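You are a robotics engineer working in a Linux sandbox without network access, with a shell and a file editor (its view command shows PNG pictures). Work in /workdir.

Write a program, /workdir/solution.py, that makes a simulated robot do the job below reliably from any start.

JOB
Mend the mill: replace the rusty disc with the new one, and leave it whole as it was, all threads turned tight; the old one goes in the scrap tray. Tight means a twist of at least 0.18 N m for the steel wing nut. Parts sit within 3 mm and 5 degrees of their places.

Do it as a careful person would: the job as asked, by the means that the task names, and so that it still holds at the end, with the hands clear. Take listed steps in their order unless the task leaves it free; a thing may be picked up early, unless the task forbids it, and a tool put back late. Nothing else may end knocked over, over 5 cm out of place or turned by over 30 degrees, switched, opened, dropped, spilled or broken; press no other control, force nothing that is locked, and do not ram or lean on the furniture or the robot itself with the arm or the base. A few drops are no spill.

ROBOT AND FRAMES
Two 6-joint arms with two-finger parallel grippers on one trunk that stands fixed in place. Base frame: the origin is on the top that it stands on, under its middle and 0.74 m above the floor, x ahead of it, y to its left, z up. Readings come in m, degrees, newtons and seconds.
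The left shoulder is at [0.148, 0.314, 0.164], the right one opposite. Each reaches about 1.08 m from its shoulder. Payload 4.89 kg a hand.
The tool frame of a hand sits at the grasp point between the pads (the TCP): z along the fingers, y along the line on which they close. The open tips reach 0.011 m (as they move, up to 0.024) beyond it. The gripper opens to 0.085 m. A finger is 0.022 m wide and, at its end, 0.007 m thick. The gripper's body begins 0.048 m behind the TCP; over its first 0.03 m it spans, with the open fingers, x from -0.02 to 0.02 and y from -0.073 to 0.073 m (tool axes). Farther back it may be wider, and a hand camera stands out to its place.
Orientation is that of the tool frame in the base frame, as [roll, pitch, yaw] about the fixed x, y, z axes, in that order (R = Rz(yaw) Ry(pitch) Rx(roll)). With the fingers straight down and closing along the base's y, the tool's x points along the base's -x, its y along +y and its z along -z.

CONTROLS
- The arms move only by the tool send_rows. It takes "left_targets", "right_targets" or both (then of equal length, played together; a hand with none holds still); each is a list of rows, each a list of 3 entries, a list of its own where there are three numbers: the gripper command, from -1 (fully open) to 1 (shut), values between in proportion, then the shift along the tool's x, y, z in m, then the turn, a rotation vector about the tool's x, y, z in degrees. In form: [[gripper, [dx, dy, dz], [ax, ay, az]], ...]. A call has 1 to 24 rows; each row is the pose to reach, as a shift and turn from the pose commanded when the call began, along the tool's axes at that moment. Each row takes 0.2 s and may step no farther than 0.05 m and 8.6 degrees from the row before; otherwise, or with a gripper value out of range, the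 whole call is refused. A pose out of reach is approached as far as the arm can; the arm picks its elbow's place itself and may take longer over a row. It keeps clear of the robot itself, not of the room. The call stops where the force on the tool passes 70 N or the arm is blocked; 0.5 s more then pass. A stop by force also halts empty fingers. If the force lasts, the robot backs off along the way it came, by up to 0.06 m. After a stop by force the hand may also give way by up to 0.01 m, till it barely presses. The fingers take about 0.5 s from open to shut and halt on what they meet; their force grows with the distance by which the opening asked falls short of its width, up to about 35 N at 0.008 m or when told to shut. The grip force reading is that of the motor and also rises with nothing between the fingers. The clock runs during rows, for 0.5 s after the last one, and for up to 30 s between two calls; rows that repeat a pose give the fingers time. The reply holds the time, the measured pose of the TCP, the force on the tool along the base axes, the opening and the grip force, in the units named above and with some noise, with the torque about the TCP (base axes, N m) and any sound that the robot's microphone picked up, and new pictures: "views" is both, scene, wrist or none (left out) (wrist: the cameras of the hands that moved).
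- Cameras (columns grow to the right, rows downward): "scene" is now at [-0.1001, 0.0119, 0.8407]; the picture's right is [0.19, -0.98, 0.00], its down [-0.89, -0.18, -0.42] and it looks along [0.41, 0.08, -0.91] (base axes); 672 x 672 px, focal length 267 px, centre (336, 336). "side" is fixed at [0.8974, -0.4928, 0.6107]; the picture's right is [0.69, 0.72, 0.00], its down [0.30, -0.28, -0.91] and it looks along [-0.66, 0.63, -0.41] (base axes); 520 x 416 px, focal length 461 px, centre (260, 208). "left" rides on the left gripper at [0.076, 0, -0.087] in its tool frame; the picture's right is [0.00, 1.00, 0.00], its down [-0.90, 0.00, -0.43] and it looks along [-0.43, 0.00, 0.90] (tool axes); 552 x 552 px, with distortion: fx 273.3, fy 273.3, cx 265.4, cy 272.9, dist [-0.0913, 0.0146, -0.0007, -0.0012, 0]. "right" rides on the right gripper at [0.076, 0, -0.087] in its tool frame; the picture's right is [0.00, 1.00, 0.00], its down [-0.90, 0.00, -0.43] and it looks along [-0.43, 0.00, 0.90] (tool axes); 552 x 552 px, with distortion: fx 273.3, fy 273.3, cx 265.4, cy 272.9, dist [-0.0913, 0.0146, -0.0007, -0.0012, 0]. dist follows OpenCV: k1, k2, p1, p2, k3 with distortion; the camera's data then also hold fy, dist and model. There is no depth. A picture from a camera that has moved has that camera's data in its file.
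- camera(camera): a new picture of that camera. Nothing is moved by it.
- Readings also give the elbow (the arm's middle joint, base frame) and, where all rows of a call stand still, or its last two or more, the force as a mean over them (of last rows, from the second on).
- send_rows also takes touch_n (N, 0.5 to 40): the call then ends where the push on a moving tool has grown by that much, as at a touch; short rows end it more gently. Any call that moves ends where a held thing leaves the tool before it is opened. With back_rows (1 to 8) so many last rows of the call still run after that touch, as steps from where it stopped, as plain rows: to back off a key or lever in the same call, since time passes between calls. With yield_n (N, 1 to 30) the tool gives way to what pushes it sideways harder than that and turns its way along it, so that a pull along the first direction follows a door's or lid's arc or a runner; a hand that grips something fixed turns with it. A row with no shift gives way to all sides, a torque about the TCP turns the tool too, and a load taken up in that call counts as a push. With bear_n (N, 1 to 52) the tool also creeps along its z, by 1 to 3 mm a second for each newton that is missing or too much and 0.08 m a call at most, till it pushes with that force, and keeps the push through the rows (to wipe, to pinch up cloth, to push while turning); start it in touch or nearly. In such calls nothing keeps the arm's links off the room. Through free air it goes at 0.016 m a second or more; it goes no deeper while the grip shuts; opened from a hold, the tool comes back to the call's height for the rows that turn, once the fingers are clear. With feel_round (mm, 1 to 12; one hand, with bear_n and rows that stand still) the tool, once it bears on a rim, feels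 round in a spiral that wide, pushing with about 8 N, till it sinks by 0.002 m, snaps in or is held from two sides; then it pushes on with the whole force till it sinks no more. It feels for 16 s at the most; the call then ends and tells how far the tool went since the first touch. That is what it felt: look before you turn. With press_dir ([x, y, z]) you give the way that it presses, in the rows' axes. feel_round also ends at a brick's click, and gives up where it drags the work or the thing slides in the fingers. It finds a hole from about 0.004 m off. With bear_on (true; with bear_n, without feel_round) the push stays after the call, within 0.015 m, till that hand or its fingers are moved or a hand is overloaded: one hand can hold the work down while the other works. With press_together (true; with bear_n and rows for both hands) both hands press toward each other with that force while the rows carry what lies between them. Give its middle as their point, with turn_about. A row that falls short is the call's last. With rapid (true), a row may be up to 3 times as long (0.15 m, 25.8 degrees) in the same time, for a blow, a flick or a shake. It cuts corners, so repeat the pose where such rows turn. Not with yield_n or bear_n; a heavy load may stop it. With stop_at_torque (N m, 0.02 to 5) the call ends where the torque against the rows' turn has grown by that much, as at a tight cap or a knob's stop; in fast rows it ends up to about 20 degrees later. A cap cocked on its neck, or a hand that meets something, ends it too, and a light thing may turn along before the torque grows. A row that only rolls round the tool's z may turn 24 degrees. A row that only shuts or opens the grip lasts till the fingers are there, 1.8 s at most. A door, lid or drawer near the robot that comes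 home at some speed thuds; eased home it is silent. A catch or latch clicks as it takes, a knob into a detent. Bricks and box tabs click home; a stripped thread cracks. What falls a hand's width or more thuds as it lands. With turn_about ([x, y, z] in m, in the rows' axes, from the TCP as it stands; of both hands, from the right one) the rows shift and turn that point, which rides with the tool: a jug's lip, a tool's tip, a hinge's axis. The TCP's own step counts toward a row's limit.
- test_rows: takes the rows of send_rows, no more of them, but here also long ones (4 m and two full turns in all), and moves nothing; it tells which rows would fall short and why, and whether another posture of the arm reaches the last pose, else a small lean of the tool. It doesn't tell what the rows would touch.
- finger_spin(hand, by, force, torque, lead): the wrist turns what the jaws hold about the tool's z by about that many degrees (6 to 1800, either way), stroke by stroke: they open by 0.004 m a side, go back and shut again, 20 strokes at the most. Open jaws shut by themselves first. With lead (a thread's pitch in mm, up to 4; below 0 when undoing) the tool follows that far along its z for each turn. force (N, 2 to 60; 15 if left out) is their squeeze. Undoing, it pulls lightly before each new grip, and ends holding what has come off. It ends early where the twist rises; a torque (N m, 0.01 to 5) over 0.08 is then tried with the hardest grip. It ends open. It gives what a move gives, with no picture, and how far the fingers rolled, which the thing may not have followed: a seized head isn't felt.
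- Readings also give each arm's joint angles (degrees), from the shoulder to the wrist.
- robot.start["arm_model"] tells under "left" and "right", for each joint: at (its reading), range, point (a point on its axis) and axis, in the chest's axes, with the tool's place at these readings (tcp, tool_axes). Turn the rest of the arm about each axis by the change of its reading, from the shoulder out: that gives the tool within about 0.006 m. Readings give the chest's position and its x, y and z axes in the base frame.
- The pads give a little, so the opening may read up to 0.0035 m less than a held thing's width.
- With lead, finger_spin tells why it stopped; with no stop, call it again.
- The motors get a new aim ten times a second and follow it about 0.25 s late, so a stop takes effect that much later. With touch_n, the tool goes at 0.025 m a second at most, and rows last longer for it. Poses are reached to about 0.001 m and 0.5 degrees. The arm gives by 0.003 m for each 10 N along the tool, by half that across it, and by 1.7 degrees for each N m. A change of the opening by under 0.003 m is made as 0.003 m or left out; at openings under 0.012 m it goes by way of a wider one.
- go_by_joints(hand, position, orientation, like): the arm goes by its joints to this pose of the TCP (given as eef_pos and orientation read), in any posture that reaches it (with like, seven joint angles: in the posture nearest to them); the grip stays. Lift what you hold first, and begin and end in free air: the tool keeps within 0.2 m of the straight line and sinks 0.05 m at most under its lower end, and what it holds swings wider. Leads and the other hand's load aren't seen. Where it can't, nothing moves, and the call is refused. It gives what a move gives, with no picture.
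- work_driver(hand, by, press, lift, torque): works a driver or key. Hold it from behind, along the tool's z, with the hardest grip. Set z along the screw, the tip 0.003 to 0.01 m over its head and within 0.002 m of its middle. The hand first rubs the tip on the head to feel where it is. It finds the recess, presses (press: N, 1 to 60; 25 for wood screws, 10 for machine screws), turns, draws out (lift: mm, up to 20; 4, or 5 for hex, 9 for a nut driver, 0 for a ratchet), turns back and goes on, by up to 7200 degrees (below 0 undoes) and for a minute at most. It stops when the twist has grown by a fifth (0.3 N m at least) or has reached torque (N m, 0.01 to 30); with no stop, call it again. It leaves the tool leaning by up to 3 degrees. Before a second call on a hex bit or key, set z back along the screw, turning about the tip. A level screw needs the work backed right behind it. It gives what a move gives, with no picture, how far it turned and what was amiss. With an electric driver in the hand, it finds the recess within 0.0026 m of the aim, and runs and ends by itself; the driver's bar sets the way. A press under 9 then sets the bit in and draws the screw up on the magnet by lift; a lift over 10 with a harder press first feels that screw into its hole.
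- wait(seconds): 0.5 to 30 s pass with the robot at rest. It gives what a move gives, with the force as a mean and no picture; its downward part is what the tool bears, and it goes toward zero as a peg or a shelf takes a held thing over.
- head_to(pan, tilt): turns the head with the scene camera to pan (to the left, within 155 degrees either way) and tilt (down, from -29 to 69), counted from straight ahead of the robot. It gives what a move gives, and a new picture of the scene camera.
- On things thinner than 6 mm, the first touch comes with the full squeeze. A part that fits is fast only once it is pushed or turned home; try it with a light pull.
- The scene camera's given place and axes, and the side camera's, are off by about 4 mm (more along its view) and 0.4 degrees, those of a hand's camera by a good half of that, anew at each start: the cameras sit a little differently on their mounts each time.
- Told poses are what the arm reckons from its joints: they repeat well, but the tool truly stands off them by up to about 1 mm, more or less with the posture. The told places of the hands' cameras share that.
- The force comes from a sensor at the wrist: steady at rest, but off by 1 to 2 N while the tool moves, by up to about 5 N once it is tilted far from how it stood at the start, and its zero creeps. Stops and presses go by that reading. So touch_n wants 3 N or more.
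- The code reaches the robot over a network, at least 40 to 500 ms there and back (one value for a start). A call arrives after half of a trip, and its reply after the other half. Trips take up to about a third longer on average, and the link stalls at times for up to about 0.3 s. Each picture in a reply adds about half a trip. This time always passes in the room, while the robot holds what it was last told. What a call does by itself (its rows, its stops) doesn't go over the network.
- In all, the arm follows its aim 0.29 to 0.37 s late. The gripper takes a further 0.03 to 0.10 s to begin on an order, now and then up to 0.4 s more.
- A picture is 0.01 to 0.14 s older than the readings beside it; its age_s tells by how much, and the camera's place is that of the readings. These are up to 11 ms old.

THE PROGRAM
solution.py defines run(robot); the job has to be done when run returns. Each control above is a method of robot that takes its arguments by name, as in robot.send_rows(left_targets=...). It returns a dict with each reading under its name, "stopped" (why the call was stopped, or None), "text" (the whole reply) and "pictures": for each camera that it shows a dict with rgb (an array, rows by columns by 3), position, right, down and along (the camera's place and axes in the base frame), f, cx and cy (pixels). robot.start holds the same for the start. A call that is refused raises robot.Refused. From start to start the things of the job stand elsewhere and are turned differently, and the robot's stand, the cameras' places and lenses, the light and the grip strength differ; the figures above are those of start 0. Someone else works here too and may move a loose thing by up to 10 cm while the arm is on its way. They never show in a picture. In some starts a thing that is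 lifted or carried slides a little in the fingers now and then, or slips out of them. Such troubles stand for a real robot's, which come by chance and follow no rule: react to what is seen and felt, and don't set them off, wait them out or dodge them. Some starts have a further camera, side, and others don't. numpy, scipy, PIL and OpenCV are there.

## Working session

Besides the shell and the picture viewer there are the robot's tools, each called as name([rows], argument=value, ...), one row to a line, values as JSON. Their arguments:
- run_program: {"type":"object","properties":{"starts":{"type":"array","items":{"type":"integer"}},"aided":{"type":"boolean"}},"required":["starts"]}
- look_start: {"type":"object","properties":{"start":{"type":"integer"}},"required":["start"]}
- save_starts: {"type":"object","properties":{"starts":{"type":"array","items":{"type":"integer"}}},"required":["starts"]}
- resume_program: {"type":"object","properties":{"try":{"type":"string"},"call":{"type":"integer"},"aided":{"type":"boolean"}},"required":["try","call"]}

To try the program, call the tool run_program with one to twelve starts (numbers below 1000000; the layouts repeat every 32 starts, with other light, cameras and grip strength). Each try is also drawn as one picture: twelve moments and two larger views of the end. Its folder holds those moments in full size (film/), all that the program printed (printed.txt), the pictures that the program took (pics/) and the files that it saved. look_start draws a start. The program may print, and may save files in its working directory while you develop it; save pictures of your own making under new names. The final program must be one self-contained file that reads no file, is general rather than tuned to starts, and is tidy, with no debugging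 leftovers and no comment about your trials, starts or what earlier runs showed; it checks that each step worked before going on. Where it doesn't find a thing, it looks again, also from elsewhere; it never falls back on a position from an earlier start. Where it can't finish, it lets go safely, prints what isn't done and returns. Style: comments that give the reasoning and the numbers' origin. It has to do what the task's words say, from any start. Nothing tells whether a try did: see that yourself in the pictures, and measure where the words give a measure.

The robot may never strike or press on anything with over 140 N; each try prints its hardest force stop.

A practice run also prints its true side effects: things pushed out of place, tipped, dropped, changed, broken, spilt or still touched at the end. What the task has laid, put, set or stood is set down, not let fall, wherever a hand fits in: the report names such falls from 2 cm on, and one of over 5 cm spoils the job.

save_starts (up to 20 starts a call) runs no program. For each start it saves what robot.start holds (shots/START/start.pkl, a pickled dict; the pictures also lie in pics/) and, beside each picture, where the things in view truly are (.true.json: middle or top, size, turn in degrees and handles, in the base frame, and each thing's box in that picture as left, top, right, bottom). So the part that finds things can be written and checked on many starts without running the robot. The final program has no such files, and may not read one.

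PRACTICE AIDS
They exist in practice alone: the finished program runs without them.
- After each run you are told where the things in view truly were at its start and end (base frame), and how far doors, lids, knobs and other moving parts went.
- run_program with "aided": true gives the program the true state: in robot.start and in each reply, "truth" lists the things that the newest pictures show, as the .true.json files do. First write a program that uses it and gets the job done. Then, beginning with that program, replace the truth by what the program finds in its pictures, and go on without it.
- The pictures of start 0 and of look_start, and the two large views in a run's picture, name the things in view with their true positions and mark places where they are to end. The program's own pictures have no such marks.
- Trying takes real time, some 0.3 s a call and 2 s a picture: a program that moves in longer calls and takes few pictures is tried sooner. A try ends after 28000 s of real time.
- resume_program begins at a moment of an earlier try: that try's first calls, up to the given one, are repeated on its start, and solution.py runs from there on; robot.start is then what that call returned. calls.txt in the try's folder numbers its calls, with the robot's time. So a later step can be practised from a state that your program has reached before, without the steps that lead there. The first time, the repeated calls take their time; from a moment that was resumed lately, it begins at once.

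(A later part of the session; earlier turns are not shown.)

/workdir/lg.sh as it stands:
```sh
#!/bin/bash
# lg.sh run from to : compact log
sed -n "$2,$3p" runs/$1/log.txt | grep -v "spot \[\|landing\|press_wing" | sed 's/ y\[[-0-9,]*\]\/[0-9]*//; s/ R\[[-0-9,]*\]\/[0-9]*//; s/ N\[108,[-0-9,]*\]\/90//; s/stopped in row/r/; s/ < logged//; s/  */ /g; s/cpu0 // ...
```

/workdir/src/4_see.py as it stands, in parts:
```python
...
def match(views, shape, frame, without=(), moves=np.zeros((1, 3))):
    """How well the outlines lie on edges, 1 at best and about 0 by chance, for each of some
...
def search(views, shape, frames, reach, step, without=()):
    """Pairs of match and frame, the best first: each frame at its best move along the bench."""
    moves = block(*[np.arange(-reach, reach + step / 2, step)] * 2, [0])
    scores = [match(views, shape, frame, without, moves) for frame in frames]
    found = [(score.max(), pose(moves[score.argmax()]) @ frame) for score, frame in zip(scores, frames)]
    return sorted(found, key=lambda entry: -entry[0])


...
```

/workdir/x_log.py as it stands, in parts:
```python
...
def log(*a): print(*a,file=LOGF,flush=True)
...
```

run_program(starts=[257,272,307,330,331,333,335,336,338,341,342,349], aided=true)

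```text
start 257: the program ran to its end; ended at 1384 s after 679 calls; force stops 0; side effects: none; picture: runs/050_start257/film.png
truly, at the start (base frame, m): new disc middle [0.109, -0.244, 0.021], turned -148.0 degrees; mill yoke middle [0.092, 0.0, 0.124], turned 180.0 degrees; steel wing nut middle [0.066, -0.06, 0.125], turned 177.0 degrees; steel wing nut middle [0.066, 0.06, 0.125], turned 177.0 degrees; rusty disc middle [0.108, 0.0, 0.124], turned 0.0 degrees; nix scrap top [0.093, 0.232, 0.004], turned -56.0 degrees; leaflet middle [0.38, 0.278, 0.133], turned -73.0 degrees; hand mill crank middle [0.315, -0.001, 0.053], turned to 0.0 degrees (shut 0.0, open 360.0)
truly, at the end (base frame, m): new disc middle [0.108, 0.0, 0.124], turned -89.0 degrees; mill yoke middle [0.093, 0.0, 0.124], turned -84.0 degrees; steel wing nut middle [0.066, -0.06, 0.125], turned 90.0 degrees; steel wing nut middle [0.066, 0.06, 0.125], turned -90.0 degrees; rusty disc middle [0.103, 0.234, 0.025], turned -168.0 degrees; nix scrap top [0.093, 0.232, 0.004], turned -56.0 degrees; hand mill crank middle [0.315, -0.001, 0.053], turned to 0.0 degrees (shut 0.0, open 360.0); scrap tray middle [0.093, 0.232, 0.015], turned -56.0 degrees
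truly, parts that move: hand mill crank turns from 0 (shut) to 360 (open) degrees: 0 at the start, 0 to 0 on the way, 0 at the end
Trouble: the first nut doesn't catch its thread.
The mill is mended.

start 272: the program ran to its end; ended at 1075 s after 715 calls; force stops 0; side effects: none; picture: runs/050_start272/film.png
truly, at the start (base frame, m): new disc middle [0.109, -0.128, 0.021], turned 142.0 degrees; mill yoke middle [0.092, 0.1, 0.124], turned 180.0 degrees; steel wing nut middle [0.066, 0.04, 0.125], turned 177.0 degrees; steel wing nut middle [0.066, 0.16, 0.125], turned 177.0 degrees; rusty disc middle [0.108, 0.1, 0.124], turned 0.0 degrees; nix scrap top [0.086, 0.211, 0.004], turned -114.0 degrees; leaflet middle [0.354, 0.406, 0.133], turned -82.0 degrees
truly, at the end (base frame, m): new disc middle [-0.006, -0.14, 0.021], turned -51.0 degrees; mill yoke middle [0.092, 0.1, 0.124], turned -172.0 degrees; steel wing nut middle [0.043, -0.331, 0.007], turned 69.0 degrees; steel wing nut middle [-0.005, -0.219, 0.01], turned 0.0 degrees; rusty disc middle [0.108, 0.1, 0.124], turned 0.0 degrees; scrap tray middle [0.086, 0.211, 0.015], turned -114.0 degrees; hand mill crank middle [0.315, 0.099, 0.053], turned to 0.0 degrees (shut 0.0, open 360.0)
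truly, parts that move: hand mill crank turns from 0 (shut) to 360 (open) degrees: 0 at the start, 0 to 0 on the way, 0 at the end
Trouble: a part slipped out of the fingers.
Trouble: a pose was out of reach.
Trouble: a pose was out of reach.
Trouble: there is no room to get at the second nut.
Trouble: there is no room to get at the second nut.
Trouble: there is no room to get at the second nut.
Trouble: a pose was out of reach.
Trouble: a pose was out of reach.
Trouble: there is no room to park the left arm.
Trouble: there is no room to park the left arm.
Not done: take off the second nut; draw the yoke back; lay the rusty disc in the tray; put the new disc on the shaft; push the yoke home; screw the second nut on tight; screw the first nut on tight.

start 307: the program ran to its end; ended at 1218 s after 713 calls; force stops 0; side effects: none; picture: runs/050_start307/film.png
truly, at the start (base frame, m): new disc middle [0.024, -0.115, 0.021], turned 107.0 degrees; mill yoke middle [0.092, 0.05, 0.124], turned 180.0 degrees; steel wing nut middle [0.066, -0.01, 0.125], turned 177.0 degrees; steel wing nut middle [0.066, 0.11, 0.125], turned 177.0 degrees; rusty disc middle [0.108, 0.05, 0.124], turned 0.0 degrees; nix scrap top [0.066, 0.153, 0.004], turned -81.0 degrees; leaflet middle [0.372, 0.379, 0.133], turned -97.0 degrees
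truly, at the end (base frame, m): new disc middle [-0.001, -0.142, 0.021], turned -84.0 degrees; mill yoke middle [0.093, 0.05, 0.124], turned -180.0 degrees; steel wing nut middle [0.066, -0.01, 0.125], turned -180.0 degrees; steel wing nut middle [0.26, -0.221, 0.01], turned 2.0 degrees; rusty disc middle [0.108, 0.05, 0.124], turned 0.0 degrees; nix scrap top [0.066, 0.153, 0.004], turned -81.0 degrees; hand mill crank middle [0.315, 0.049, 0.053], turned to 0.0 degrees (shut 0.0, open 360.0); scrap tray middle [0.066, 0.153, 0.015], turned -81.0 degrees
truly, parts that move: hand mill crank turns from 0 (shut) to 360 (open) degrees: 0 at the start, 0 to 0 on the way, 0 at the end
['T', 'f', 'ok', 'ok']

start 330: the program ran to its end; ended at 1187 s after 689 calls; force stops 0; side effects: none; picture: runs/050_start330/film.png
truly, at the start (base frame, m): new disc middle [0.164, -0.099, 0.021], turned -40.0 degrees; mill yoke middle [0.093, 0.0, 0.124], turned 180.0 degrees; steel wing nut middle [0.066, -0.06, 0.125], turned 177.0 degrees; steel wing nut middle [0.066, 0.06, 0.125], turned 177.0 degrees; rusty disc middle [0.108, 0.0, 0.124], turned 0.0 degrees; nix scrap top [0.005, 0.23, 0.004], turned -99.0 degrees; leaflet middle [0.365, 0.297, 0.133], turned -71.0 degrees
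truly, at the end (base frame, m): new disc middle [-0.002, -0.14, 0.021], turned 171.0 degrees; mill yoke middle [0.093, 0.0, 0.124], turned -180.0 degrees; steel wing nut middle [0.066, -0.06, 0.125], turned -178.0 degrees; steel wing nut middle [0.284, -0.194, 0.008], turned -101.0 degrees; rusty disc middle [0.108, 0.0, 0.124], turned 0.0 degrees; nix scrap top [0.005, 0.23, 0.004], turned -99.0 degrees; hand mill crank middle [0.315, -0.001, 0.053], turned to 0.0 degrees (shut 0.0, open 360.0)
truly, parts that move: hand mill crank turns from 0 (shut) to 360 (open) degrees: 0 at the start, 0 to 0 on the way, 0 at the end
['T', 'ok', 'T', 'f', 'f', 'ok']

start 331: the program ran to its end; ended at 1189 s after 855 calls; force stops 0; side effects: none; picture: runs/050_start331/film.png
truly, at the start (base frame, m): new disc middle [0.043, -0.166, 0.021], turned 65.0 degrees; mill yoke middle [0.092, 0.0, 0.124], turned 180.0 degrees; steel wing nut middle [0.066, -0.06, 0.125], turned 177.0 degrees; steel wing nut middle [0.066, 0.06, 0.125], turned 177.0 degrees; rusty disc middle [0.108, 0.0, 0.124], turned 0.0 degrees; nix scrap top [0.124, 0.234, 0.004], turned -84.0 degrees; leaflet middle [0.403, 0.245, 0.133], turned -93.0 degrees; hand mill crank middle [0.315, -0.001, 0.053], turned to -0.0 degrees (shut 0.0, open 360.0)
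truly, at the end (base frame, m): new disc middle [-0.005, -0.14, 0.021], turned -127.0 degrees; mill yoke middle [0.093, 0.0, 0.124], turned -180.0 degrees; steel wing nut middle [0.066, -0.06, 0.125], turned -179.0 degrees; steel wing nut middle [0.216, -0.269, 0.018], turned 0.0 degrees; rusty disc middle [0.108, 0.0, 0.124], turned 0.0 degrees; nix scrap top [0.124, 0.234, 0.004], turned -84.0 degrees; hand mill crank middle [0.315, -0.001, 0.053], turned to -0.0 degrees (shut 0.0, open 360.0)
truly, parts that move: hand mill crank turns from 0 (shut) to 360 (open) degrees: -0 at the start, -0 to -0 on the way, -0 at the end
['T', 'ok', 'T', 'f', 'ok']

start 333: the program ran to its end; ended at 1166 s after 621 calls; force stops 0; side effects: none; picture: runs/050_start333/film.png
truly, at the start (base frame, m): new disc middle [0.228, -0.031, 0.021], turned 177.0 degrees; mill yoke middle [0.092, 0.1, 0.124], turned 180.0 degrees; steel wing nut middle [0.066, 0.04, 0.125], turned 177.0 degrees; steel wing nut middle [0.066, 0.16, 0.125], turned 177.0 degrees; rusty disc middle [0.108, 0.1, 0.124], turned 0.0 degrees; nix scrap top [0.046, 0.236, 0.004], turned -51.0 degrees; leaflet middle [0.459, 0.321, 0.133], turned -96.0 degrees
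truly, at the end (base frame, m): new disc middle [-0.003, -0.141, 0.021], turned -19.0 degrees; mill yoke middle [0.093, 0.1, 0.124], turned -180.0 degrees; steel wing nut middle [0.066, 0.04, 0.125], turned 177.0 degrees; steel wing nut middle [0.26, -0.211, 0.01], turned 180.0 degrees; rusty disc middle [0.108, 0.1, 0.124], turned 0.0 degrees; nix scrap top [0.046, 0.236, 0.004], turned -51.0 degrees; hand mill crank middle [0.315, 0.099, 0.053], turned to 0.0 degrees (shut 0.0, open 360.0)
truly, parts that move: hand mill crank turns from 0 (shut) to 360 (open) degrees: 0 at the start, 0 to 0 on the way, 0 at the end
['T', 'ok', 'T', 'ok']

start 335: the program ran to its end; ended at 1211 s after 673 calls; force stops 0; side effects: none; picture: runs/050_start335/film.png
truly, at the start (base frame, m): new disc middle [0.087, -0.189, 0.021], turned 107.0 degrees; mill yoke middle [0.092, 0.0, 0.124], turned 180.0 degrees; steel wing nut middle [0.066, -0.06, 0.125], turned 177.0 degrees; steel wing nut middle [0.066, 0.06, 0.125], turned 177.0 degrees; rusty disc middle [0.108, 0.0, 0.124], turned 0.0 degrees; nix scrap top [0.081, 0.198, 0.004], turned -108.0 degrees; leaflet middle [0.355, 0.341, 0.133], turned -87.0 degrees
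truly, at the end (base frame, m): new disc middle [-0.003, -0.131, 0.021], turned -172.0 degrees; mill yoke middle [0.093, 0.0, 0.124], turned -180.0 degrees; steel wing nut middle [0.066, -0.06, 0.125], turned -178.0 degrees; steel wing nut middle [0.261, -0.22, 0.01], turned 178.0 degrees; rusty disc middle [0.108, 0.0, 0.124], turned 0.0 degrees; nix scrap top [0.081, 0.198, 0.004], turned -108.0 degrees; hand mill crank middle [0.315, -0.001, 0.053], turned to 0.0 degrees (shut 0.0, open 360.0)
truly, parts that move: hand mill crank turns from 0 (shut) to 360 (open) degrees: 0 at the start, 0 to 0 on the way, 0 at the end
Trouble: a part slipped out of the fingers.
['T', 'ok', 'T', 'ok']

start 336: the program ran to its end; ended at 1158 s after 815 calls; force stops 0; side effects: none; picture: runs/050_start336/film.png
truly, at the start (base frame, m): new disc middle [0.109, -0.128, 0.021], turned 142.0 degrees; mill yoke middle [0.092, 0.1, 0.124], turned 180.0 degrees; steel wing nut middle [0.066, 0.04, 0.125], turned 177.0 degrees; steel wing nut middle [0.066, 0.16, 0.125], turned 177.0 degrees; rusty disc middle [0.108, 0.1, 0.124], turned 0.0 degrees; nix scrap top [0.086, 0.211, 0.004], turned -114.0 degrees; leaflet middle [0.354, 0.406, 0.133], turned -82.0 degrees
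truly, at the end (base frame, m): new disc middle [-0.003, -0.14, 0.021], turned -53.0 degrees; mill yoke middle [0.093, 0.1, 0.124], turned -180.0 degrees; steel wing nut middle [0.066, 0.04, 0.125], turned 178.0 degrees; steel wing nut middle [0.18, -0.253, 0.007], turned 87.0 degrees; rusty disc middle [0.108, 0.1, 0.124], turned 0.0 degrees; nix scrap top [0.086, 0.211, 0.004], turned -114.0 degrees; hand mill crank middle [0.315, 0.099, 0.053], turned to 0.0 degrees (shut 0.0, open 360.0); scrap tray middle [0.086, 0.211, 0.015], turned -114.0 degrees
truly, parts that move: hand mill crank turns from 0 (shut) to 360 (open) degrees: 0 at the start, 0 to 0 on the way, 0 at the end
['T', 'ok', 'T', 'f', 'f', 'ok']

start 338: the program ran to its end; ended at 1185 s after 761 calls; force stops 0; side effects: none; picture: runs/050_start338/film.png
truly, at the start (base frame, m): new disc middle [0.06, -0.262, 0.021], turned 18.0 degrees; mill yoke middle [0.092, 0.0, 0.124], turned 180.0 degrees; steel wing nut middle [0.066, -0.06, 0.125], turned 177.0 degrees; steel wing nut middle [0.066, 0.06, 0.125], turned 177.0 degrees; rusty disc middle [0.108, 0.0, 0.124], turned 0.0 degrees; nix scrap top [0.163, 0.164, 0.004], turned -83.0 degrees; leaflet middle [0.461, 0.312, 0.133], turned -91.0 degrees; hand mill crank middle [0.315, -0.001, 0.053], turned to 0.0 degrees (shut 0.0, open 360.0)
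truly, at the end (base frame, m): new disc middle [-0.003, -0.14, 0.021], turned 106.0 degrees; mill yoke middle [0.093, 0.0, 0.124], turned -180.0 degrees; steel wing nut middle [0.066, -0.06, 0.125], turned -179.0 degrees; steel wing nut middle [0.225, -0.226, 0.007], turned 39.0 degrees; rusty disc middle [0.108, 0.0, 0.124], turned 0.0 degrees; nix scrap top [0.163, 0.164, 0.004], turned -83.0 degrees; hand mill crank middle [0.315, -0.001, 0.053], turned to 0.0 degrees (shut 0.0, open 360.0); scrap tray middle [0.163, 0.164, 0.015], turned -83.0 degrees
truly, parts that move: hand mill crank turns from 0 (shut) to 360 (open) degrees: 0 at the start, 0 to 0 on the way, 0 at the end
['T', 'ok', 'T', 'ok']

start 341: the program ran to its end; ended at 1257 s after 772 calls; force stops 0; side effects: none; picture: runs/050_start341/film.png
truly, at the start (base frame, m): new disc middle [0.088, -0.115, 0.021], turned 114.0 degrees; mill yoke middle [0.092, 0.0, 0.124], turned 180.0 degrees; steel wing nut middle [0.066, -0.06, 0.125], turned 177.0 degrees; steel wing nut middle [0.066, 0.06, 0.125], turned 177.0 degrees; rusty disc middle [0.108, 0.0, 0.124], turned 0.0 degrees; nix scrap top [0.159, 0.134, 0.004], turned -96.0 degrees; leaflet middle [0.402, 0.28, 0.133], turned -103.0 degrees; hand mill crank middle [0.315, -0.001, 0.053], turned to 0.0 degrees (shut 0.0, open 360.0)
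truly, at the end (base frame, m): new disc middle [-0.001, -0.14, 0.021], turned -97.0 degrees; mill yoke middle [0.093, 0.0, 0.124], turned -180.0 degrees; steel wing nut middle [0.066, -0.06, 0.125], turned 179.0 degrees; steel wing nut middle [0.262, -0.229, 0.01], turned -180.0 degrees; rusty disc middle [0.108, 0.0, 0.124], turned 0.0 degrees; nix scrap top [0.159, 0.134, 0.004], turned -96.0 degrees; hand mill crank middle [0.315, -0.001, 0.053], turned to 0.0 degrees (shut 0.0, open 360.0); scrap tray middle [0.159, 0.134, 0.015], turned -96.0 degrees
truly, parts that move: hand mill crank turns from 0 (shut) to 360 (open) degrees: 0 at the start, 0 to 0 on the way, 0 at the end
['T', 'ok', 'T', 'ok']

start 342: the program ran to its end; ended at 1192 s after 734 calls; force stops 0; side effects: none; picture: runs/050_start342/film.png
truly, at the start (base frame, m): new disc middle [0.03, -0.12, 0.021], turned -133.0 degrees; mill yoke middle [0.092, 0.0, 0.124], turned 180.0 degrees; steel wing nut middle [0.066, -0.06, 0.125], turned 177.0 degrees; steel wing nut middle [0.066, 0.06, 0.125], turned 177.0 degrees; rusty disc middle [0.108, 0.0, 0.124], turned 0.0 degrees; nix scrap top [0.127, 0.254, 0.004], turned -103.0 degrees; leaflet middle [0.369, 0.323, 0.133], turned -102.0 degrees
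truly, at the end (base frame, m): new disc middle [-0.045, -0.333, 0.021], turned 127.0 degrees; mill yoke middle [0.093, 0.0, 0.124], turned -180.0 degrees; steel wing nut middle [0.066, -0.06, 0.125], turned 179.0 degrees; steel wing nut middle [0.068, -0.259, 0.006], turned -20.0 degrees; rusty disc middle [0.108, 0.0, 0.124], turned 0.0 degrees; nix scrap top [0.127, 0.254, 0.004], turned -103.0 degrees; hand mill crank middle [0.315, -0.001, 0.053], turned to 0.0 degrees (shut 0.0, open 360.0)
truly, parts that move: hand mill crank turns from 0 (shut) to 360 (open) degrees: 0 at the start, 0 to 0 on the way, 0 at the end
['T', 'ok', 'ok']

start 349: the program ran to its end; ended at 847 s after 502 calls; force stops 0; side effects: none; picture: runs/050_start349/film.png
truly, at the start (base frame, m): new disc middle [0.263, 0.0, 0.021], turned 139.0 degrees; mill yoke middle [0.092, 0.1, 0.124], turned 180.0 degrees; steel wing nut middle [0.066, 0.04, 0.125], turned 177.0 degrees; steel wing nut middle [0.066, 0.16, 0.125], turned 177.0 degrees; rusty disc middle [0.108, 0.1, 0.124], turned 0.0 degrees; nix scrap top [0.103, 0.268, 0.004], turned -84.0 degrees; leaflet middle [0.379, 0.365, 0.133], turned -80.0 degrees
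truly, at the end (base frame, m): new disc middle [-0.006, -0.139, 0.021], turned -53.0 degrees; mill yoke middle [0.093, 0.1, 0.124], turned -180.0 degrees; steel wing nut middle [0.066, 0.04, 0.125], turned 178.0 degrees; steel wing nut middle [0.062, -0.255, 0.007], turned -6.0 degrees; rusty disc middle [0.108, 0.1, 0.124], turned 0.0 degrees; nix scrap top [0.103, 0.268, 0.004], turned -84.0 degrees; hand mill crank middle [0.315, 0.099, 0.053], turned to 0.0 degrees (shut 0.0, open 360.0)
truly, parts that move: hand mill crank turns from 0 (shut) to 360 (open) degrees: 0 at the start, 0 to 0 on the way, 0 at the end
['T', 'ok', 'T', 'f', 'f', 'f', 'LOST']
```

```bash
cd /workdir; for d in runs/050_*; do echo "== $d"; grep -E "TEST|FAIL|SHOVE|CYCLE|DROPPED|CRASH" $d/log.txt | sed 's/ y\[[-0-9,]*\]\/[0-9]*//; s/ R\[[-0-9,]*\]\/[0-9]*//; s/ N\[[-0-9,]*\]\/[0-9]*//; s/ n\[66,[-0-9,]*\]\/90//; s/ up1.00 y0//g; s/  */ /g' | cut -c1-170 | head -16; done; cat runs/050_*/log.txt | grep PINCH | awk '{print $3,$2}' | sort | uniq -c
```

```text
== runs/050_start257
FAIL Trouble("the first nut doesn't catch its thread") #424 870.7 run_down < g < tighten < g < fit_nut < logged n[80,77,6]/117
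 SHOVE right True first nut <[80.1 76.2 0. ]> up -0.45 -> <[41.1 98.7 0. ]> tilt 45 #479 973.3
 SHOVE right True first nut <[ 32.7 101.6 0. ]> up -0.45 -> <[ -6.3 124.1 0. ]> tilt 25 #512 1043.6
== runs/050_start272
FAIL Slip('a part slipped out of the fingers') #167 349.0 check_load < send < travel < set_down < take_off < remove_nut < undo_nut < logged n[78,-331,12]/32 n[-5,-219,10]
FAIL Trouble('a pose was out of reach') #203 408.4 send < line < reach < take < pick_up < pick_up < carry_off < carry_off < transfer < ready < undo_nut < logged n[80,-331
 SHOVE right False second nut <[ 79.6 -330.6 0. ]> up 1.00 #261 499.8
 SHOVE left False second nut <[ 79.6 -330.6 0. ]> up 1.00 #290 503.3
FAIL NoRoom('there is no room to get at the second nut') #293 511.6 transfer < ready < undo_nut < logged n[81,-330,12]/16 n[-5,-219,10]/0
 SHOVE right False second nut <[ 81.5 -329.1 0. ]> up 1.00 #322 554.8
 SHOVE left False second nut <[ 81.5 -329.1 0. ]> up 1.00 #351 559.3
FAIL NoRoom('there is no room to get at the second nut') #355 590.9 transfer < ready < undo_nut < logged n[81,-329,10]/0 n[-5,-219,10]/0
 SHOVE right False second nut <[ 81.5 -329.1 0. ]> up 1.00 #376 625.0
 SHOVE left False second nut <[ 81.5 -329.1 0. ]> up 1.00 #405 628.0
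FAIL NoRoom('there is no room to get at the second nut') #408 639.6 transfer < ready < undo_nut < logged n[81,-329,10]/0 n[-5,-219,10]/0
 SHOVE right False second nut <[ 81.5 -329.1 0. ]> up 1.00 #428 666.4
FAIL Trouble('a pose was out of reach') #446 684.8 send < line < reach < shove < shove < transfer < ready < undo_nut < logged n[81,-329,10]/0 n[-5,-219,10]/0
 SHOVE right False second nut <[ 81.4 -328.9 0. ]> up 1.00 #489 757.9
 SHOVE left True second nut <[ 81.4 -328.9 0. ]> up 1.00 -> <[ 42.4 -306.4 0. ]> tilt 62 #518 785.2
 SHOVE right True second nut <[ 53. -322.4 -0. ]> up -0.45 -> <[ 8. -322.4 -0. ]> tilt 45 #561 859.8
== runs/050_start307
TEST NoRoom('there is no room to look') #229 n[167,-186,39]/0
FAIL Slip('a part slipped out of the fingers') #233 n[136,-94,10]/0
CYCLE 0 True 473.1
 DROPPED at [ -15.6 -333.3 0.3] wanted [ -2.4 -348.3 0. ] set
CYCLE 1 True 689.9
 SHOVE right True first nut <[ 258.2 -220.3 0. ]> up -1.00 -> <[ 267.2 -204.8 0. ]> tilt 25 #448 766.7
TEST Trouble('a pose was out of reach') #503 n[-12,-236,10]/0
TEST Trouble('a pose was out of reach') #658 n[61,-267,10]/0
== runs/050_start330
TEST NoRoom('no free way was found for the left arm') #196 n[168,-194,38]/3
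CYCLE 0 True 504.6
TEST Trouble('the fingers missed the first nut') #328 n[233,-247,10]/0
FAIL Slip('a part slipped out of the fingers') #360 n[89,-224,10]/0
FAIL Slip('a part slipped out of the fingers') #385 n[85,-223,10]/0
CYCLE 1 True 748.2
 SHOVE right True first nut <[ 269.8 -191.1 -0. ]> up -1.00 -> <[ 287.8 -191.1 -0. ]> tilt 25 #689 1186.6
== runs/050_start331
TEST NoRoom('there is no room to look') #261 n[166,-195,40]/1
CYCLE 0 True 460.6
TEST NoRoom('there is no room to look') #414 n[167,-204,39]/4
FAIL Slip('a part slipped out of the fingers') #418 n[150,-175,10]/0
CYCLE 1 True 633.8
TEST Trouble('the fingers missed the first nut') #618 n[202,-336,7]/90
== runs/050_start333
TEST NoRoom('no free way was found for the left arm') #204 n[168,-215,39]/1
CYCLE 0 True 576.2
TEST NoRoom('there is no room to look') #386 n[166,-181,40]/1
CYCLE 1 True 865.0
== runs/050_start335
FAIL Slip('a part slipped out of the fingers') #85 159.9 check_load < send < travel < set_down < carry_off < carry_off < transfer < ready < <lambda> < logged n[66,60,125]
TEST Slip('a part slipped out of the fingers') #184 n[48,-225,10]/0
CYCLE 0 True 438.5
TEST Slip('a part slipped out of the fingers') #233 n[69,-231,10]/0
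CYCLE 1 True 526.8
TEST Slip('a part slipped out of the fingers') #499 n[264,-221,10]/0
TEST Slip('a part slipped out of the fingers') #529 n[279,-221,10]/0
TEST Slip('a part slipped out of the fingers') #561 n[250,-202,10]/0
== runs/050_start336
TEST NoRoom('there is no room to look') #225 n[167,-180,40]/2
CYCLE 0 True 419.4
TEST NoRoom('there is no room to look') #374 n[166,-190,40]/0
FAIL Slip('a part slipped out of the fingers') #378 n[152,-50,7]/90
FAIL Trouble('the fingers missed the first nut') #412 n[134,-17,10]/0
CYCLE 1 True 643.0
TEST Slip('a part slipped out of the fingers') #633 n[275,-191,10]/0
== runs/050_start338
TEST NoRoom('there is no room to look') #230 n[167,-190,37]/3
CYCLE 0 True 450.1
TEST Slip('a part slipped out of the fingers') #292 n[95,-206,10]/0
CYCLE 1 True 527.4
 SHOVE right True first nut <[ 231.8 -260.1 0. ]> up -1.00 -> <[ 240.8 -244.5 0. ]> tilt 25 #542 858.7
 SHOVE right True first nut <[ 216.9 -261.1 0. ]> up -0.52 -> <[ 225.9 -245.5 0. ]> tilt 25 #641 1005.8
== runs/050_start341
TEST NoRoom('there is no room to look') #254 n[170,-204,39]/1
CYCLE 0 True 589.9
TEST NoRoom('there is no room to look') #418 n[167,-214,38]/1
CYCLE 1 True 832.5
== runs/050_start342
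TEST Slip('a part slipped out of the fingers') #153 n[74,-241,10]/0
CYCLE 0 True 346.1
 DROPPED at [ -39.3 -336.5 0. ] wanted [ -36.2 -339.1 0. ] set
CYCLE 1 True 486.6
TEST Slip('a part slipped out of the fingers') #478 n[267,-219,10]/0
TEST Slip('a part slipped out of the fingers') #620 n[82,-152,10]/0
TEST Slip('a part slipped out of the fingers') #705 n[9,-131,10]/0
TEST Trouble('a pose was out of reach') #734 n[68,-259,6]/117
== runs/050_start349
TEST NoRoom('there is no room to look') #238 n[167,-180,40]/1
CYCLE 0 True 547.0
TEST NoRoom('there is no room to look') #400 n[167,-190,40]/1
FAIL Slip('a part slipped out of the fingers') #434 n[124,-60,10]/180
 SHOVE right True first nut <[124.5 -60.3 -0. ]> up -1.00 -> <[147. -99.3 -0. ]> tilt 45 #453 765.7
FAIL Slip('a part slipped out of the fingers') #478 n[63,-290,7]/90
FAIL Trouble('the fingers missed the first nut') #502 n[62,-255,7]/90
CYCLE 1 False 847.3
      1 deep miss
      4 deep ok
      1 plain miss
      3 plain ok
      3 touch miss
      2 touch ok
```

```bash
cd /workdir && n=$(grep -n "FAIL Slip" runs/050_start272/log.txt | head -1 | cut -d: -f1); ./lg.sh 050_start272 $((n-8)) $((n+200)) 260 | sed 's/ n\[-5,-219,10\]\/0//; s/ N\[-6[-0-9,]*\]\/0//' | awk '/refused/{c++; if(c>2) next} !/refused/{c=0} {print}' | head -90
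```

```text
 find first nut <[ -5.5 -219.1 0. ] up1.00 y180> err [-0.5 -0.1 -0.1] views 1 proof 0.26 #128 248.4
DONE undo_nut #129 248.4 cpu 46 n[66,40,125]/90
 on_axis second nut (0,0) views 2 match 0.59 #139 n[66,40,125]/90
 best set down the second nut (<[ -5.7 -279.1 0. ] up1.00 y-165>,0,-0.0103) gap 12
 best turn the second nut (-10) gap 2
 clasp ['second nut'] #161 332.9 w 3.6 n[60,40,125]/90
 #166 348.0 r 8: the held thing left the tool [ 45.4 -282.7 63.2] [0.0, -0.2, 1.0] 0.0
FAIL Slip('a part slipped out of the fingers') #167 349.0 check_load < send < travel < set_down < take_off < remove_nut < undo_nut n[78,-331,12]/32
 find second nut <[ 78.6 -332. 0.3] up1.00 y76> err [-0.4 -1. -1.9] views 6 proof 0.24 #191 379.9
 CARRY right False cpu 1 379.9
 best set down the second nut (<[ -5.7 -279.1 0. ] up1.00 y-165>,0,-0.0103) gap 11
 pick second nut <[ 78.6 -332. 0.3] up1.00 y76> tilt 30 to axis 30 (0.03,None,0)
 #203 408.4 ["left hand out of reach, approached as far as the arm can: row 2 (row 2: the arm would meet the robot's body [ 86.2 -301. 60.9] [-0.2, -0.8, 1.3] 0.0296
FAIL Trouble('a pose was out of reach') #203 408.4 send < line < reach < take < pick_up < pick_up < carry_off < carry_off < transfer < ready < undo_nut n[80,-331,12]/26
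 refused #205 [-133.1 76. 1028.6] travel left hand would fall short: row 1, 2 (row 1: the arm would meet the robot's body; short by 0.018 m and 5.0 degrees; anot
 refused #206 [-133.1 76. 1028.6] travel left hand would fall short: row 1, 2, 3, 4, 5, 6, 7, 8 (row 1: the arm would meet the robot's body; short by 0.015 m and
 #209 419.4 ["left hand out of reach, approached as far as the arm can: row 4 (row 4: the arm would meet the robot's body [ 135. -312.6 80.5] [-0.3, -0.9, 0.5] 0.0296
 find second nut <[ 79.6 -330.6 0.3] up1.00 y79> err [-0.4 0.4 -1.9] views 7 proof 0.28 #247 480.7
 CARRY right False cpu 1 480.7
 refused #253 [ 83.5 -303.3 61.6] choices left hand would fall short: row 14, 15 (row 14: the arm would meet the robot's body; short by 0.021 m and 0.0 degrees; n
 refused #254 [ 83.5 -303.3 61.6] choices left hand would fall short: row 14, 15 (row 14: the arm would meet the robot's body; short by 0.021 m and 0.0 degrees; n
 CARRY left False cpu 2 495.4
 SHOVE right False second nut <[ 79.6 -330.6 0. ] up1.00 y0> up 1.00 #261 499.8
 refused #266 [ 97.9 -298. 37.7] choices left hand would fall short: row 12, 13, 14, 15, 16 (row 12: the arm would meet the robot's body; short by 0.025 m and 4.
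 refused #267 [ 89. -301.2 48.6] choices left hand would fall short: row 12, 13, 14, 15, 16 (row 12: the arm would meet the robot's body; short by 0.02 m and 4.0
 SHOVE left False second nut <[ 79.6 -330.6 0. ] up1.00 y0> up 1.00 #290 503.3
FAIL NoRoom('there is no room to get at the second nut') #293 511.6 transfer < ready < undo_nut n[81,-330,12]/16
 find second nut <[ 81.5 -329.1 0.3] up1.00 y77> err [ 0.5 -0.1 0.1] views 3 proof 0.31 #307 533.6
 CARRY right False cpu 1 533.6
 refused #313 [ 86.2 -302. 61.6] choices left hand would fall short: row 14 (row 14: the arm would meet the robot's body; short by 0.019 m and 0.0 degrees; anoth
 refused #314 [ 86.2 -302. 61.6] choices left hand would fall short: row 14 (row 14: the arm would meet the robot's body; short by 0.019 m and 0.0 degrees; anoth
 CARRY left False cpu 2 548.2
 SHOVE right False second nut <[ 81.5 -329.1 0. ] up1.00 y0> up 1.00 #322 554.8
 refused #327 [ 90.6 -299.5 48.6] choices left hand would fall short: row 12, 13, 14, 15, 16 (row 12: the arm would meet the robot's body; short by 0.046 m and 8.
 refused #328 [ 99.5 -296.3 37.7] choices left hand would fall short: row 14, 15, 16 (row 14: the arm would meet the robot's body; short by 0.025 m and 0.0 degree
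 SHOVE left False second nut <[ 81.5 -329.1 0. ] up1.00 y0> up 1.00 #351 559.3
FAIL NoRoom('there is no room to get at the second nut') #355 590.9 transfer < ready < undo_nut n[81,-329,10]/0
 find second nut <[ 81.5 -329.1 0.3] up1.00 y77> err [ 0.5 -0.1 0.1] views 1 proof 0.34 #361 602.2
 CARRY right False cpu 1 602.2
 refused #367 [ 86.2 -302. 61.6] choices left hand would fall short: row 14, 15 (row 14: the arm would meet the robot's body; short by 0.024 m and 0.0 degrees; n
 refused #368 [ 86.2 -302. 61.6] choices left hand would fall short: row 14, 15 (row 14: the arm would meet the robot's body; short by 0.024 m and 0.0 degrees; n
 CARRY left False cpu 6 614.8
 SHOVE right False second nut <[ 81.5 -329.1 0. ] up1.00 y0> up 1.00 #376 625.0
 refused #381 [ 90.6 -299.5 48.6] choices left hand would fall short: row 12, 13, 14, 15, 16 (row 12: the arm would meet the robot's body; short by 0.014 m and 1.
 refused #382 [ 90.6 -299.5 48.6] choices left hand would fall short: row 12, 13, 14, 15, 16 (row 12: the arm would meet the robot's body; short by 0.01 m and 1.0
 SHOVE left False second nut <[ 81.5 -329.1 0. ] up1.00 y0> up 1.00 #405 628.0
FAIL NoRoom('there is no room to get at the second nut') #408 639.6 transfer < ready < undo_nut n[81,-329,10]/0
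 find second nut <[ 81.5 -329.1 0.3] up1.00 y77> err [ 0.5 -0.1 0.1] views 1 proof 0.14 #414 649.7
 CARRY right False cpu 1 649.7
 refused #420 [ 86.2 -302. 61.6] choices left hand would fall short: row 15 (row 15: the arm would meet the robot's body; short by 0.027 m and 0.0 degrees; anoth
 refused #421 [ 86.2 -302. 61.6] choices left hand would fall short: row 15 (row 15: the arm would meet the robot's body; short by 0.027 m and 0.0 degrees; anoth
 CARRY left False cpu 2 662.2
 SHOVE right False second nut <[ 81.5 -329.1 0. ] up1.00 y0> up 1.00 #428 666.4
 refused #433 [ 90.6 -299.5 48.6] choices left hand would fall short: row 12, 13, 14, 15, 16 (row 12: the arm would meet the robot's body; short by 0.02 m and 4.0
 refused #434 [ 99.5 -296.3 37.7] choices left hand would fall short: row 14, 15, 16 (row 14: the arm would meet the robot's body; short by 0.024 m and 0.0 degree
 #446 684.8 ["left hand out of reach, approached as far as the arm can: row 1 (row 1: the arm would meet the robot's body [ 45.1 -298.7 55.8] [-0.1, -0.9, 1.4] 0.0
FAIL Trouble('a pose was out of reach') #446 684.8 send < line < reach < shove < shove < transfer < ready < undo_nut n[81,-329,10]/0
 refused #447 [ 259.5 79.9 1028.6] choices left hand would fall short: row 1, 2, 3, 4, 5 (row 1: the arm would meet the robot's body; short by 0.022 m and 2.0 degr
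 refused #448 [ 165. 39.1 1028.6] choices left hand would fall short: row 1, 2, 3, 4, 5 (row 1: the arm would meet the robot's body; short by 0.022 m and 2.0 degr
 find second nut <[ 81.4 -328.9 0.3] up1.00 y77> err [0.4 0.1 0.1] views 4 proof 0.11 #474 733.6
 CARRY right False cpu 1 733.6
 refused #480 [ 86.4 -301.8 61.6] choices left hand would fall short: row 4, 5 (row 4: the arm is stretched; short by 0.107 m and 10.0 degrees; another posture of
 refused #481 [ 86.4 -301.8 61.6] choices left hand would fall short: row 4, 5 (row 4: the arm is stretched; short by 0.107 m and 10.0 degrees; another posture of
 CARRY left False cpu 6 747.1
 SHOVE right False second nut <[ 81.4 -328.9 0. ] up1.00 y0> up 1.00 #489 757.9
 refused #494 [ 90.5 -299.3 48.6] choices left hand would fall short: row 14, 15, 16 (row 14: the arm would meet the robot's body; short by 0.03 m and 0.0 degrees
 refused #495 [ 90.5 -299.3 48.6] choices left hand would fall short: row 12, 13, 14, 15, 16 (row 12: the arm would meet the robot's body; short by 0.017 m and 2.
 SHOVE left True second nut <[ 81.4 -328.9 0. ] up1.00 y0> up 1.00 -> <[ 42.4 -306.4 0. ] up1.00 y0> tilt 62 #518 785.2
 find second nut <[ 60.7 -326.4 10.8] up-0.45 y-117> err [-0. -0.4 0.3] views 3 proof 0.47 #537 818.4
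 CARRY right False cpu 1 818.4
 refused #543 [ 32.4 -302.7 51.5] choices left hand would fall short: row 14, 15 (row 14: the arm would meet the robot's body; short by 0.031 m and 0.0 degrees; n
 refused #544 [ 39. -308.9 56.3] choices left hand would fall short: row 12, 13, 14, 15 (row 12: the arm would meet the robot's body; short by 0.016 m and 1.0 de
 CARRY left False cpu 3 831.1
 SHOVE right True second nut <[ 53. -322.4 -0. ] up1.00 y0> up -0.45 -> <[ 8. -322.4 -0. ] up1.00 y0> tilt 45 #561 859.8
 find second nut <[ 52. -329.5 7.3] up0.00 y-105> err [0.5 0. 0.3] views 3 proof 0.40 #575 881.2
 CARRY right False cpu 1 881.2
 CARRY left False cpu 1 895.4
 SHOVE right True second nut <[ 42.5 -327. 0. ] up1.00 y0> up 0.00 -> <[ -2.5 -327. 0. ] up1.00 y0> tilt 62 #593 926.2
 find second nut <[ 36.3 -335.6 7.3] up0.00 y-94> err [0.5 0.1 0.3] views 3 proof 0.56 #607 946.3
 CARRY right False cpu 1 946.3
 CARRY left False cpu 1 961.0
 SHOVE right True second nut <[ 26.5 -334.9 0. ] up1.00 y0> up 0.00 -> <[ 65.5 -312.4 0. ] up1.00 y0> tilt 62 #625 983.8
```

```bash
cd /workdir && n=$(grep -n "FAIL" runs/050_start257/log.txt | head -1 | cut -d: -f1); ./lg.sh 050_start257 $((n-12)) $((n+3)) 260; cat runs/050_*/log.txt | grep PINCH | cut -c1-140; grep -h "best set down" runs/046_*/log.txt | sed 's/.*down the //; s/ up1.00//' | awk '{print $1,$2,$3,$4,$5,$6}' | sort | head -60 | cut -c1-60 | paste - - -
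```

```text
 tighten ['second nut'] #343 652.2 cpu1
 on_axis second nut (0,140) views 2 match 0.32 #353 n[66,-60,125]/90 n[-3,-219,10]/0
DONE fit_nut #353 661.9 cpu 60 n[66,-60,125]/90 n[-3,-219,10]/0
 find first nut <[ -4.8 -219.5 0. ] up1.00 y180> err [-1.8 -0.5 -0.1] views 1 proof 0.15 #357 664.4
 pick first nut <[ -4.8 -219.5 0. ] up1.00 y180> tilt 75 to axis 75 (0.032,0.0045)
 clasp ['first nut'] #364 675.8 w 4.0 n[66,-60,125]/90 n[-3,-220,10]/1
 #372 698.2 r 4: touch [ 35.6 63.4 131.6] [-2.0, -1.2, -1.3] 0.0035
 FEEL ['the right tool went since the first touch: [0.013, -0.0033, -0.0085]']
 #373 709.7 r 3: it sank and bears again, or is held from two sides [ 49.1 60. 123.5] [-2.9, -0.7, -1.0] 0.0035
 #374 710.8 ['heard: thud'] [ 49.1 60. 123.5] [-1.6, -0.5, -0.1] 0.0319
 let_go [] #375 712.0 w 31.9 n[66,-60,125]/90 n[80,77,6]/117
 best turn the first nut (15) gap 7
FAIL Trouble("the first nut doesn't catch its thread") #424 870.7 run_down < g < tighten < g < fit_nut n[66,-60,125]/90 n[80,77,6]/117
 on_axis first nut None views 4 #444 n[66,-60,125]/90 n[80,77,6]/117
 find first nut <[88.5 73.8 10.8] up-0.45 y-106> err [ 0.1 -0.8 0.3] views 3 proof 0.47 #459 920.1
PINCH ok plain tilt 35 axis 55 F [ 0.9 -0.6  3.7] n[66,-60,125]/90 n[267,-201,8]/90
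PINCH ok touch True 5.4 tilt 30 axis 60 F [-0.2 -0.3  4.1] n[66,-60,125]/90 n[268,-202,7]/90
PINCH ok plain tilt 45 axis 45 F [0.3 0.1 4.4] n[66,-60,125]/90 n[268,-202,7]/90
PINCH ok deep tilt 30 axis 60 F [-0.6  1.9 10.9] n[66,-60,125]/90 n[267,-202,8]/90
PINCH ok plain tilt 30 axis 60 F [-0.2  0.3  4.3] n[66,-60,125]/90 n[266,-202,8]/90
PINCH miss touch True 4.6 tilt 35 axis 55 F [ 0.5 -0.2 -0.1] n[66,-60,125]/90 n[269,-192,10]/180
PINCH miss deep tilt 55 axis 35 F [ 0.5 -0.7 -1.6] n[66,-60,125]/90 n[181,-312,7]/90
PINCH ok deep tilt 45 axis 45 F [-0.2  1.  12.1] n[66,-60,125]/90 n[201,-336,7]/91
PINCH ok deep tilt 45 axis 45 F [1.7 3.1 9.5] n[66,-60,125]/90 n[201,-337,7]/90
PINCH miss plain tilt 45 axis 45 F [ 0.8 -0.7 -1. ] n[66,-60,125]/90 n[178,-365,10]/0
PINCH miss touch True 5.5 tilt 30 axis 120 F [ 1.2 -0.4 -1.2] n[66,-60,125]/90 n[229,-230,10]/0
PINCH ok touch True 5.1 tilt 30 axis 60 F [0.4 1.5 5.4] n[66,-60,125]/90 n[223,-237,8]/90
PINCH ok deep tilt 30 axis 60 F [ 0.9  0.9 12.5] n[66,-60,125]/90 n[222,-237,7]/90
PINCH miss touch True 5.1 tilt 35 axis 55 F [1.2 0.9 1.1] n[66,-60,125]/90 n[226,-229,6]/117
first nut (<[ -2.1 -300.5 0.	first nut (<[ -2.6 -210.5 0.	first nut (<[ -2.9 -219.7 0.
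first nut (<[ -3.1 -130.6 0.	first nut (<[ -3.5 -200.4 0.	first nut (<[ -3.9 -219.9 0.
first nut (<[ -4.2 -219.6 0.	first nut (<[ -4.5 -209.5 0.	first nut (<[ -4.5 -210.7 0.
first nut (<[ -4.9 -221.3 0.	first nut (<[ -5.1 -229. 0.	first nut (<[ -5.3 -219.5 0.
first nut (<[ -5.7 -200.7 0.	first nut (<[ 227.4 -219.2 0.3]	first nut (<[207.4 100.5 0. ]
new disc (<[ -18.9 -119.4 0.	new disc (<[ -2.9 -139.7 0.	new disc (<[ -3.1 -130.6 0.
new disc (<[ -3.6 -120.4 0.	new disc (<[ -3.8 -139.9 0.	new disc (<[ -4.1 -139.6 0.
new disc (<[ -4.1 -139.6 0.	new disc (<[ -4.7 -130.7 0.	new disc (<[ -4.7 -139. 0.
new disc (<[ -4.9 -139.5 0.	new disc (<[ -5.4 -141.3 0.	new disc (<[ -5.9 -120.7 0.
new disc (<[207.9 20.5 0. ]	rusty disc (<[ 144.6 -120.8 4.	rusty disc (<[ 22.3 141.3 4.
rusty disc (<[ 38.3 147.8 4.	rusty disc (<[ 38.4 191.3 4.	rusty disc (<[ 55.4 181.9 4.
rusty disc (<[ 59.5 190.8 4.	rusty disc (<[ 68.3 152.8 4.	rusty disc (<[105.3 269. 4. ]
rusty disc (<[127.5 254.1 4. ]	rusty disc (<[137.8 220.4 4. ]	rusty disc (<[169.1 79.2 4. ]
rusty disc (<[208.8 170. 4. ]	second nut (<[ -2.3 -270.5 0.	second nut (<[ -2.9 -279.7 0.
second nut (<[ -3.4 -260.4 0.	second nut (<[ -3.9 -279.9 0.	second nut (<[ -4.3 -270.7 0.
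second nut (<[ -4.3 -279.6 0.	second nut (<[ -4.6 -281.3 0.	second nut (<[ -4.8 -159. 0.
second nut (<[ -5. -269.5 0.	second nut (<[ -5.3 -289. 0.	second nut (<[ -5.6 -260.7 0.
second nut (<[ -5.6 -279.5 0.	second nut (<[208. 0.5 0. ]	second nut (<[222.1 160.6 0. ]
```

```bash
cd /workdir && n=$(grep -n "#625" runs/050_start272/log.txt | head -1 | cut -d: -f1); ./lg.sh 050_start272 $n $((n+200)) 230 | sed 's/ n\[-5,-219,10\]\/0//; s/ N\[-6[-0-9,]*\]\/0//' | awk '/refused/{c++; if(c>1) next} !/refused/{c=0} {print}' | head -24; cat > po.py <<'E'
import glob,re,numpy as np
# depth and sideways offset of the push onto the stud/shaft against where the part was taken off
for f in sorted(glob.glob('runs/04[236]*/log.txt')+glob.glob('runs/050*257/log.txt')):
    L=open(f).read().split('\n');out=[]
    for i,l in enumerate(L):
        m=re.match(r'\s+pick (\w+ \w+) .*\((0.032|0.04),0.0(045|275)\)',l)
        if not m: continue
        r=[]
        for x in L[i+1:i+9]:
            if 'let_go' in x or 'FAIL' in x or 'DROPPED' in x: break
            t=re.search(r'#\d+ \S+ (.*?)\[([-\d. ]+)\] \[',x)
            if t: r.append(('F' if 'sank' in t[1] or 'fe' in t[1] else 'L' if 'left the' in t[1] else 't')+str(np.round(np.array(t[2].split(),float)).astype(int).tolist()).replace(' ',''))
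        if not r or r[0][0]!='L': out.append(m[1][0]+':'+('>'.join(r) or 'NONE'))
    print(f[5:17],' '.join(out))
E
python3 po.py | cut -c1-200
```

```text
 SHOVE right True second nut <[ 26.5 -334.9 0. ] up1.00 y0> up 0.00 -> <[ 65.5 -312.4 0. ] up1.00 y0> tilt 62 #625 983.8
 find second nut <[ 52.2 -335.1 7.3] up0.00 y-112> err [ 0. -0.5 0.3] views 3 proof 0.46 #639 1002.5
 CARRY right False cpu 1 1002.5
 CARRY left False cpu 1 1017.8
 SHOVE right False second nut <[ 43. -331.5 -0. ] up1.00 y0> up 0.00 #647 1020.4
 refused #651 [ -1.4 -296.3 48.6] choices left hand would fall short: row 12, 13, 14, 15, 16 (row 12: the arm would meet the robot's body; short by 0.045 m and 16
 #664 1042.9 ["left hand out of reach, approached as far as the arm can: row 8 (row 8: the arm would meet the robot's body [ 65.4 -314.9 28.8] [0.0, -1.0, 1.3] 0.0
FAIL Trouble('a pose was out of reach') #664 1042.9 send < line < shove < shove < transfer < ready < undo_nut n[43,-331,7]/90
 refused #665 [-132.1 74.2 1028.6] choices left hand would fall short: row 1, 2, 3, 4, 5, 6, 7, 8, 9, 10, 11, 12, 13 (row 1: the arm would meet the robot's body; s
GAVE UP undo_nut #694 1042.9 cpu 259 n[43,-331,7]/90
 refused #695 [-132.1 74.2 1028.6] choices left hand would fall short: row 1, 2, 3, 4, 5, 6, 7, 8, 9, 10, 11, 12, 13 (row 1: the arm would meet the robot's body; s
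042_start108 n:t[98,-101,135] f:t[43,-46,142] s:t[37,-160,133]>F[46,-160,132]
042_start110 n:t[98,-99,135] f:t[34,-45,142]>F[43,-46,141] s:t[45,-160,132]
042_start111 n:NONE n:t[74,-6,138] f:t[36,63,133]>F[45,63,131] s:t[35,-62,134]>F[44,-63,132]
042_start112 n:NONE n:t[67,102,136]>F[99,103,138] f:t[46,162,133]
042_start114 n:t[100,-5,139] f:t[36,64,133]>F[45,64,131] s:NONE s:t[44,-61,132]
042_start115 
042_start116 
042_start117 n:NONE
042_start118 n:t[98,-5,139] f:t[34,63,133]>F[44,64,132] s:NONE s:NONE
042_start119 
042_start96/ n:t[118,101,136]>F[102,100,136] f:NONE f:NONE f:t[156,40,132] s:NONE s:t[165,161,133]>F[156,160,132]
042_start99/ 
043_start140 n:t[98,-100,135] f:t[42,-46,141] s:t[34,-160,134]>F[43,-160,135]
043_start142 n:t[98,-100,136] f:t[43,-46,141] s:t[35,-159,134]>F[44,-160,132]
043_start143 n:t[81,-6,139]>F[99,-7,141] f:t[45,63,131] s:t[36,-63,132]>F[44,-62,132]
043_start144 n:t[99,103,135] f:t[44,161,132] s:t[44,48,142]
043_start146 n:t[72,-5,139] f:t[36,63,132]>F[44,64,131] s:NONE s:t[44,-62,134]
043_start149 n:t[99,-5,139] f:t[34,63,133]>F[43,63,131] s:t[35,-63,133]>F[44,-62,132]
043_start150 n:t[98,-6,139] f:t[35,62,132]>F[44,63,132]
043_start151 n:t[71,-5,139]>F[99,-6,140] f:t[44,63,132] s:t[43,-62,133]
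043_start152 n:t[99,-5,139] f:t[36,61,132]>F[44,63,132] s:t[44,-62,132]
043_start153 n:t[70,-6,140]>F[100,-6,143] f:t[36,63,133]>F[45,64,132] s:t[44,-62,133]
043_start155 n:t[99,-6,139] f:t[35,64,133]>F[44,63,130] s:t[44,-62,132]
043_start160 n:t[125,100,135]>F[102,100,137] f:NONE f:t[156,40,133] s:t[165,159,133]>F[156,160,132]
046_start224 n:t[102,101,136] s:t[164,161,133]>L[155,160,132] s:t[165,160,133]>F[156,160,131] f:t[156,40,132]
046_start226 n:t[99,-101,136] s:t[45,-160,132] f:t[44,-46,142]
046_start227 n:t[98,104,140] s:t[35,46,143]>F[44,47,142] f:t[37,160,132]>F[45,161,132]
046_start228 n:t[73,-100,136]>F[99,-101,137] s:t[36,-160,134]>F[45,-160,133] f:t[42,-46,141]
046_start230 n:t[71,-5,139]>F[99,-6,141] s:t[45,-63,134] f:t[35,62,133]>F[44,63,131]
046_start241 n:t[98,-50,135] s:t[44,-110,133] f:t[34,22,139]>F[43,22,137]
046_start243 n:t[98,56,139] s:t[43,-21,138] f:t[44,113,132]
046_start246 n:t[87,-5,138]>F[99,-5,139] s:t[45,-62,133] f:t[44,64,132]
046_start247 n:t[95,-5,138] s:t[44,-62,134] f:t[35,64,133]>F[44,64,131]
046_start249 n:t[99,-4,139] s:t[45,-62,132] f:t[36,63,133]>F[45,64,132]
046_start253 n:t[72,104,136]>F[99,103,137] s:t[44,48,142] f:t[36,162,133]>F[45,161,132]
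046_start255 n:t[72,-6,140] s:t[44,-62,132] f:t[44,64,132]
050_start257 n:t[98,-5,139] s:t[43,-62,133] f:t[36,63,132]>F[49,60,124]>t[49,60,124] f:t[34,64,134]>F[43,63,131]
```

```bash
cd /workdir && python3 - <<'E'
import glob,re,numpy as np
np.set_printoptions(precision=1,suppress=True)
R={}
for f in sorted(glob.glob('runs/04[236]*/log.txt')+glob.glob('runs/050*257/log.txt')):
    L=open(f).read().split('\n');name=None
    for i,l in enumerate(L):
        m=re.match(r'\s+pick (\w+ \w+)',l)
        if m: name=m[1]
        m=re.search(r'FEEL.*touch: \[(.*?)\]',l)
        if m:
            t0=re.search(r'\[([-\d. ]+)\] \[(.*?)\]',L[i-1]);t1=re.search(r'\[([-\d. ]+)\] \[(.*?)\]',L[i+1])
            if t0 and t1:
                a,b=(np.array(t[1].split(),float) for t in (t0,t1));R.setdefault((name,a[0]>110),[]).append(np.r_[b-a,np.array(m[1].split(','),float)*1e3,np.array(t0[2].split(','),float),np.array(t1[2].split(','),float)])
for k,v in R.items():
    v=np.array(v);print(k,len(v),'median',np.median(v,0),'\n   dz',np.sort(v[:,2]),'\n   dy',np.sort(v[:,1]))
E
```

```text
('second nut', np.False_) 8 median [ 9.   0.1 -1.2  8.4 -0.1 -0.9 -0.8 -0.5  0.  -1.1 -0.7 -0.3] 
   dz [-2.  -1.8 -1.7 -1.4 -1.1 -0.5  0.1  1. ] 
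   dy [-1.2 -0.7 -0.5 -0.2  0.4  0.6  0.8  1.2]
('first nut', np.False_) 18 median [ 9.1  0.3 -1.5  8.9  0.2 -1.4 -0.7 -0.5 -0.6 -0.9 -0.5 -0.4] 
   dz [-8.1 -2.8 -2.6 -2.1 -2.1 -1.8 -1.8 -1.7 -1.6 -1.4 -1.2 -1.2 -1.1 -1.1
 -1.  -0.7 -0.7 -0.2] 
   dy [-3.4 -1.  -0.9 -0.8 -0.6 -0.5 -0.3  0.2  0.3  0.4  0.5  0.5  0.6  0.7
  1.1  1.2  1.4  2. ]
('new disc', np.False_) 8 median [27.4 -0.7  1.4  0.4 -0.6  1.  -0.2 -0.5 -2.5 -1.6  0.5 -3.6] 
   dz [0.5 0.7 1.  1.2 1.5 1.7 2.4 3. ] 
   dy [-1.3 -1.3 -1.  -0.8 -0.7 -0.6  0.4  0.6]
('new disc', np.True_) 2 median [-19.7  -0.5   1.2  -0.2  -0.2   1.1  -0.5  -0.8  -3.5   1.   -1.1  -4. ] 
   dz [0.6 1.7] 
   dy [-1.1  0.1]
('second nut', np.True_) 4 median [-9.  -0.5 -1.5 -8.9 -0.2 -1.6  1.6 -0.2  0.7  1.4  0.5  0.8] 
   dz [-2.2 -1.5 -1.5 -1. ] 
   dy [-1.  -0.8 -0.3  0.7]
```

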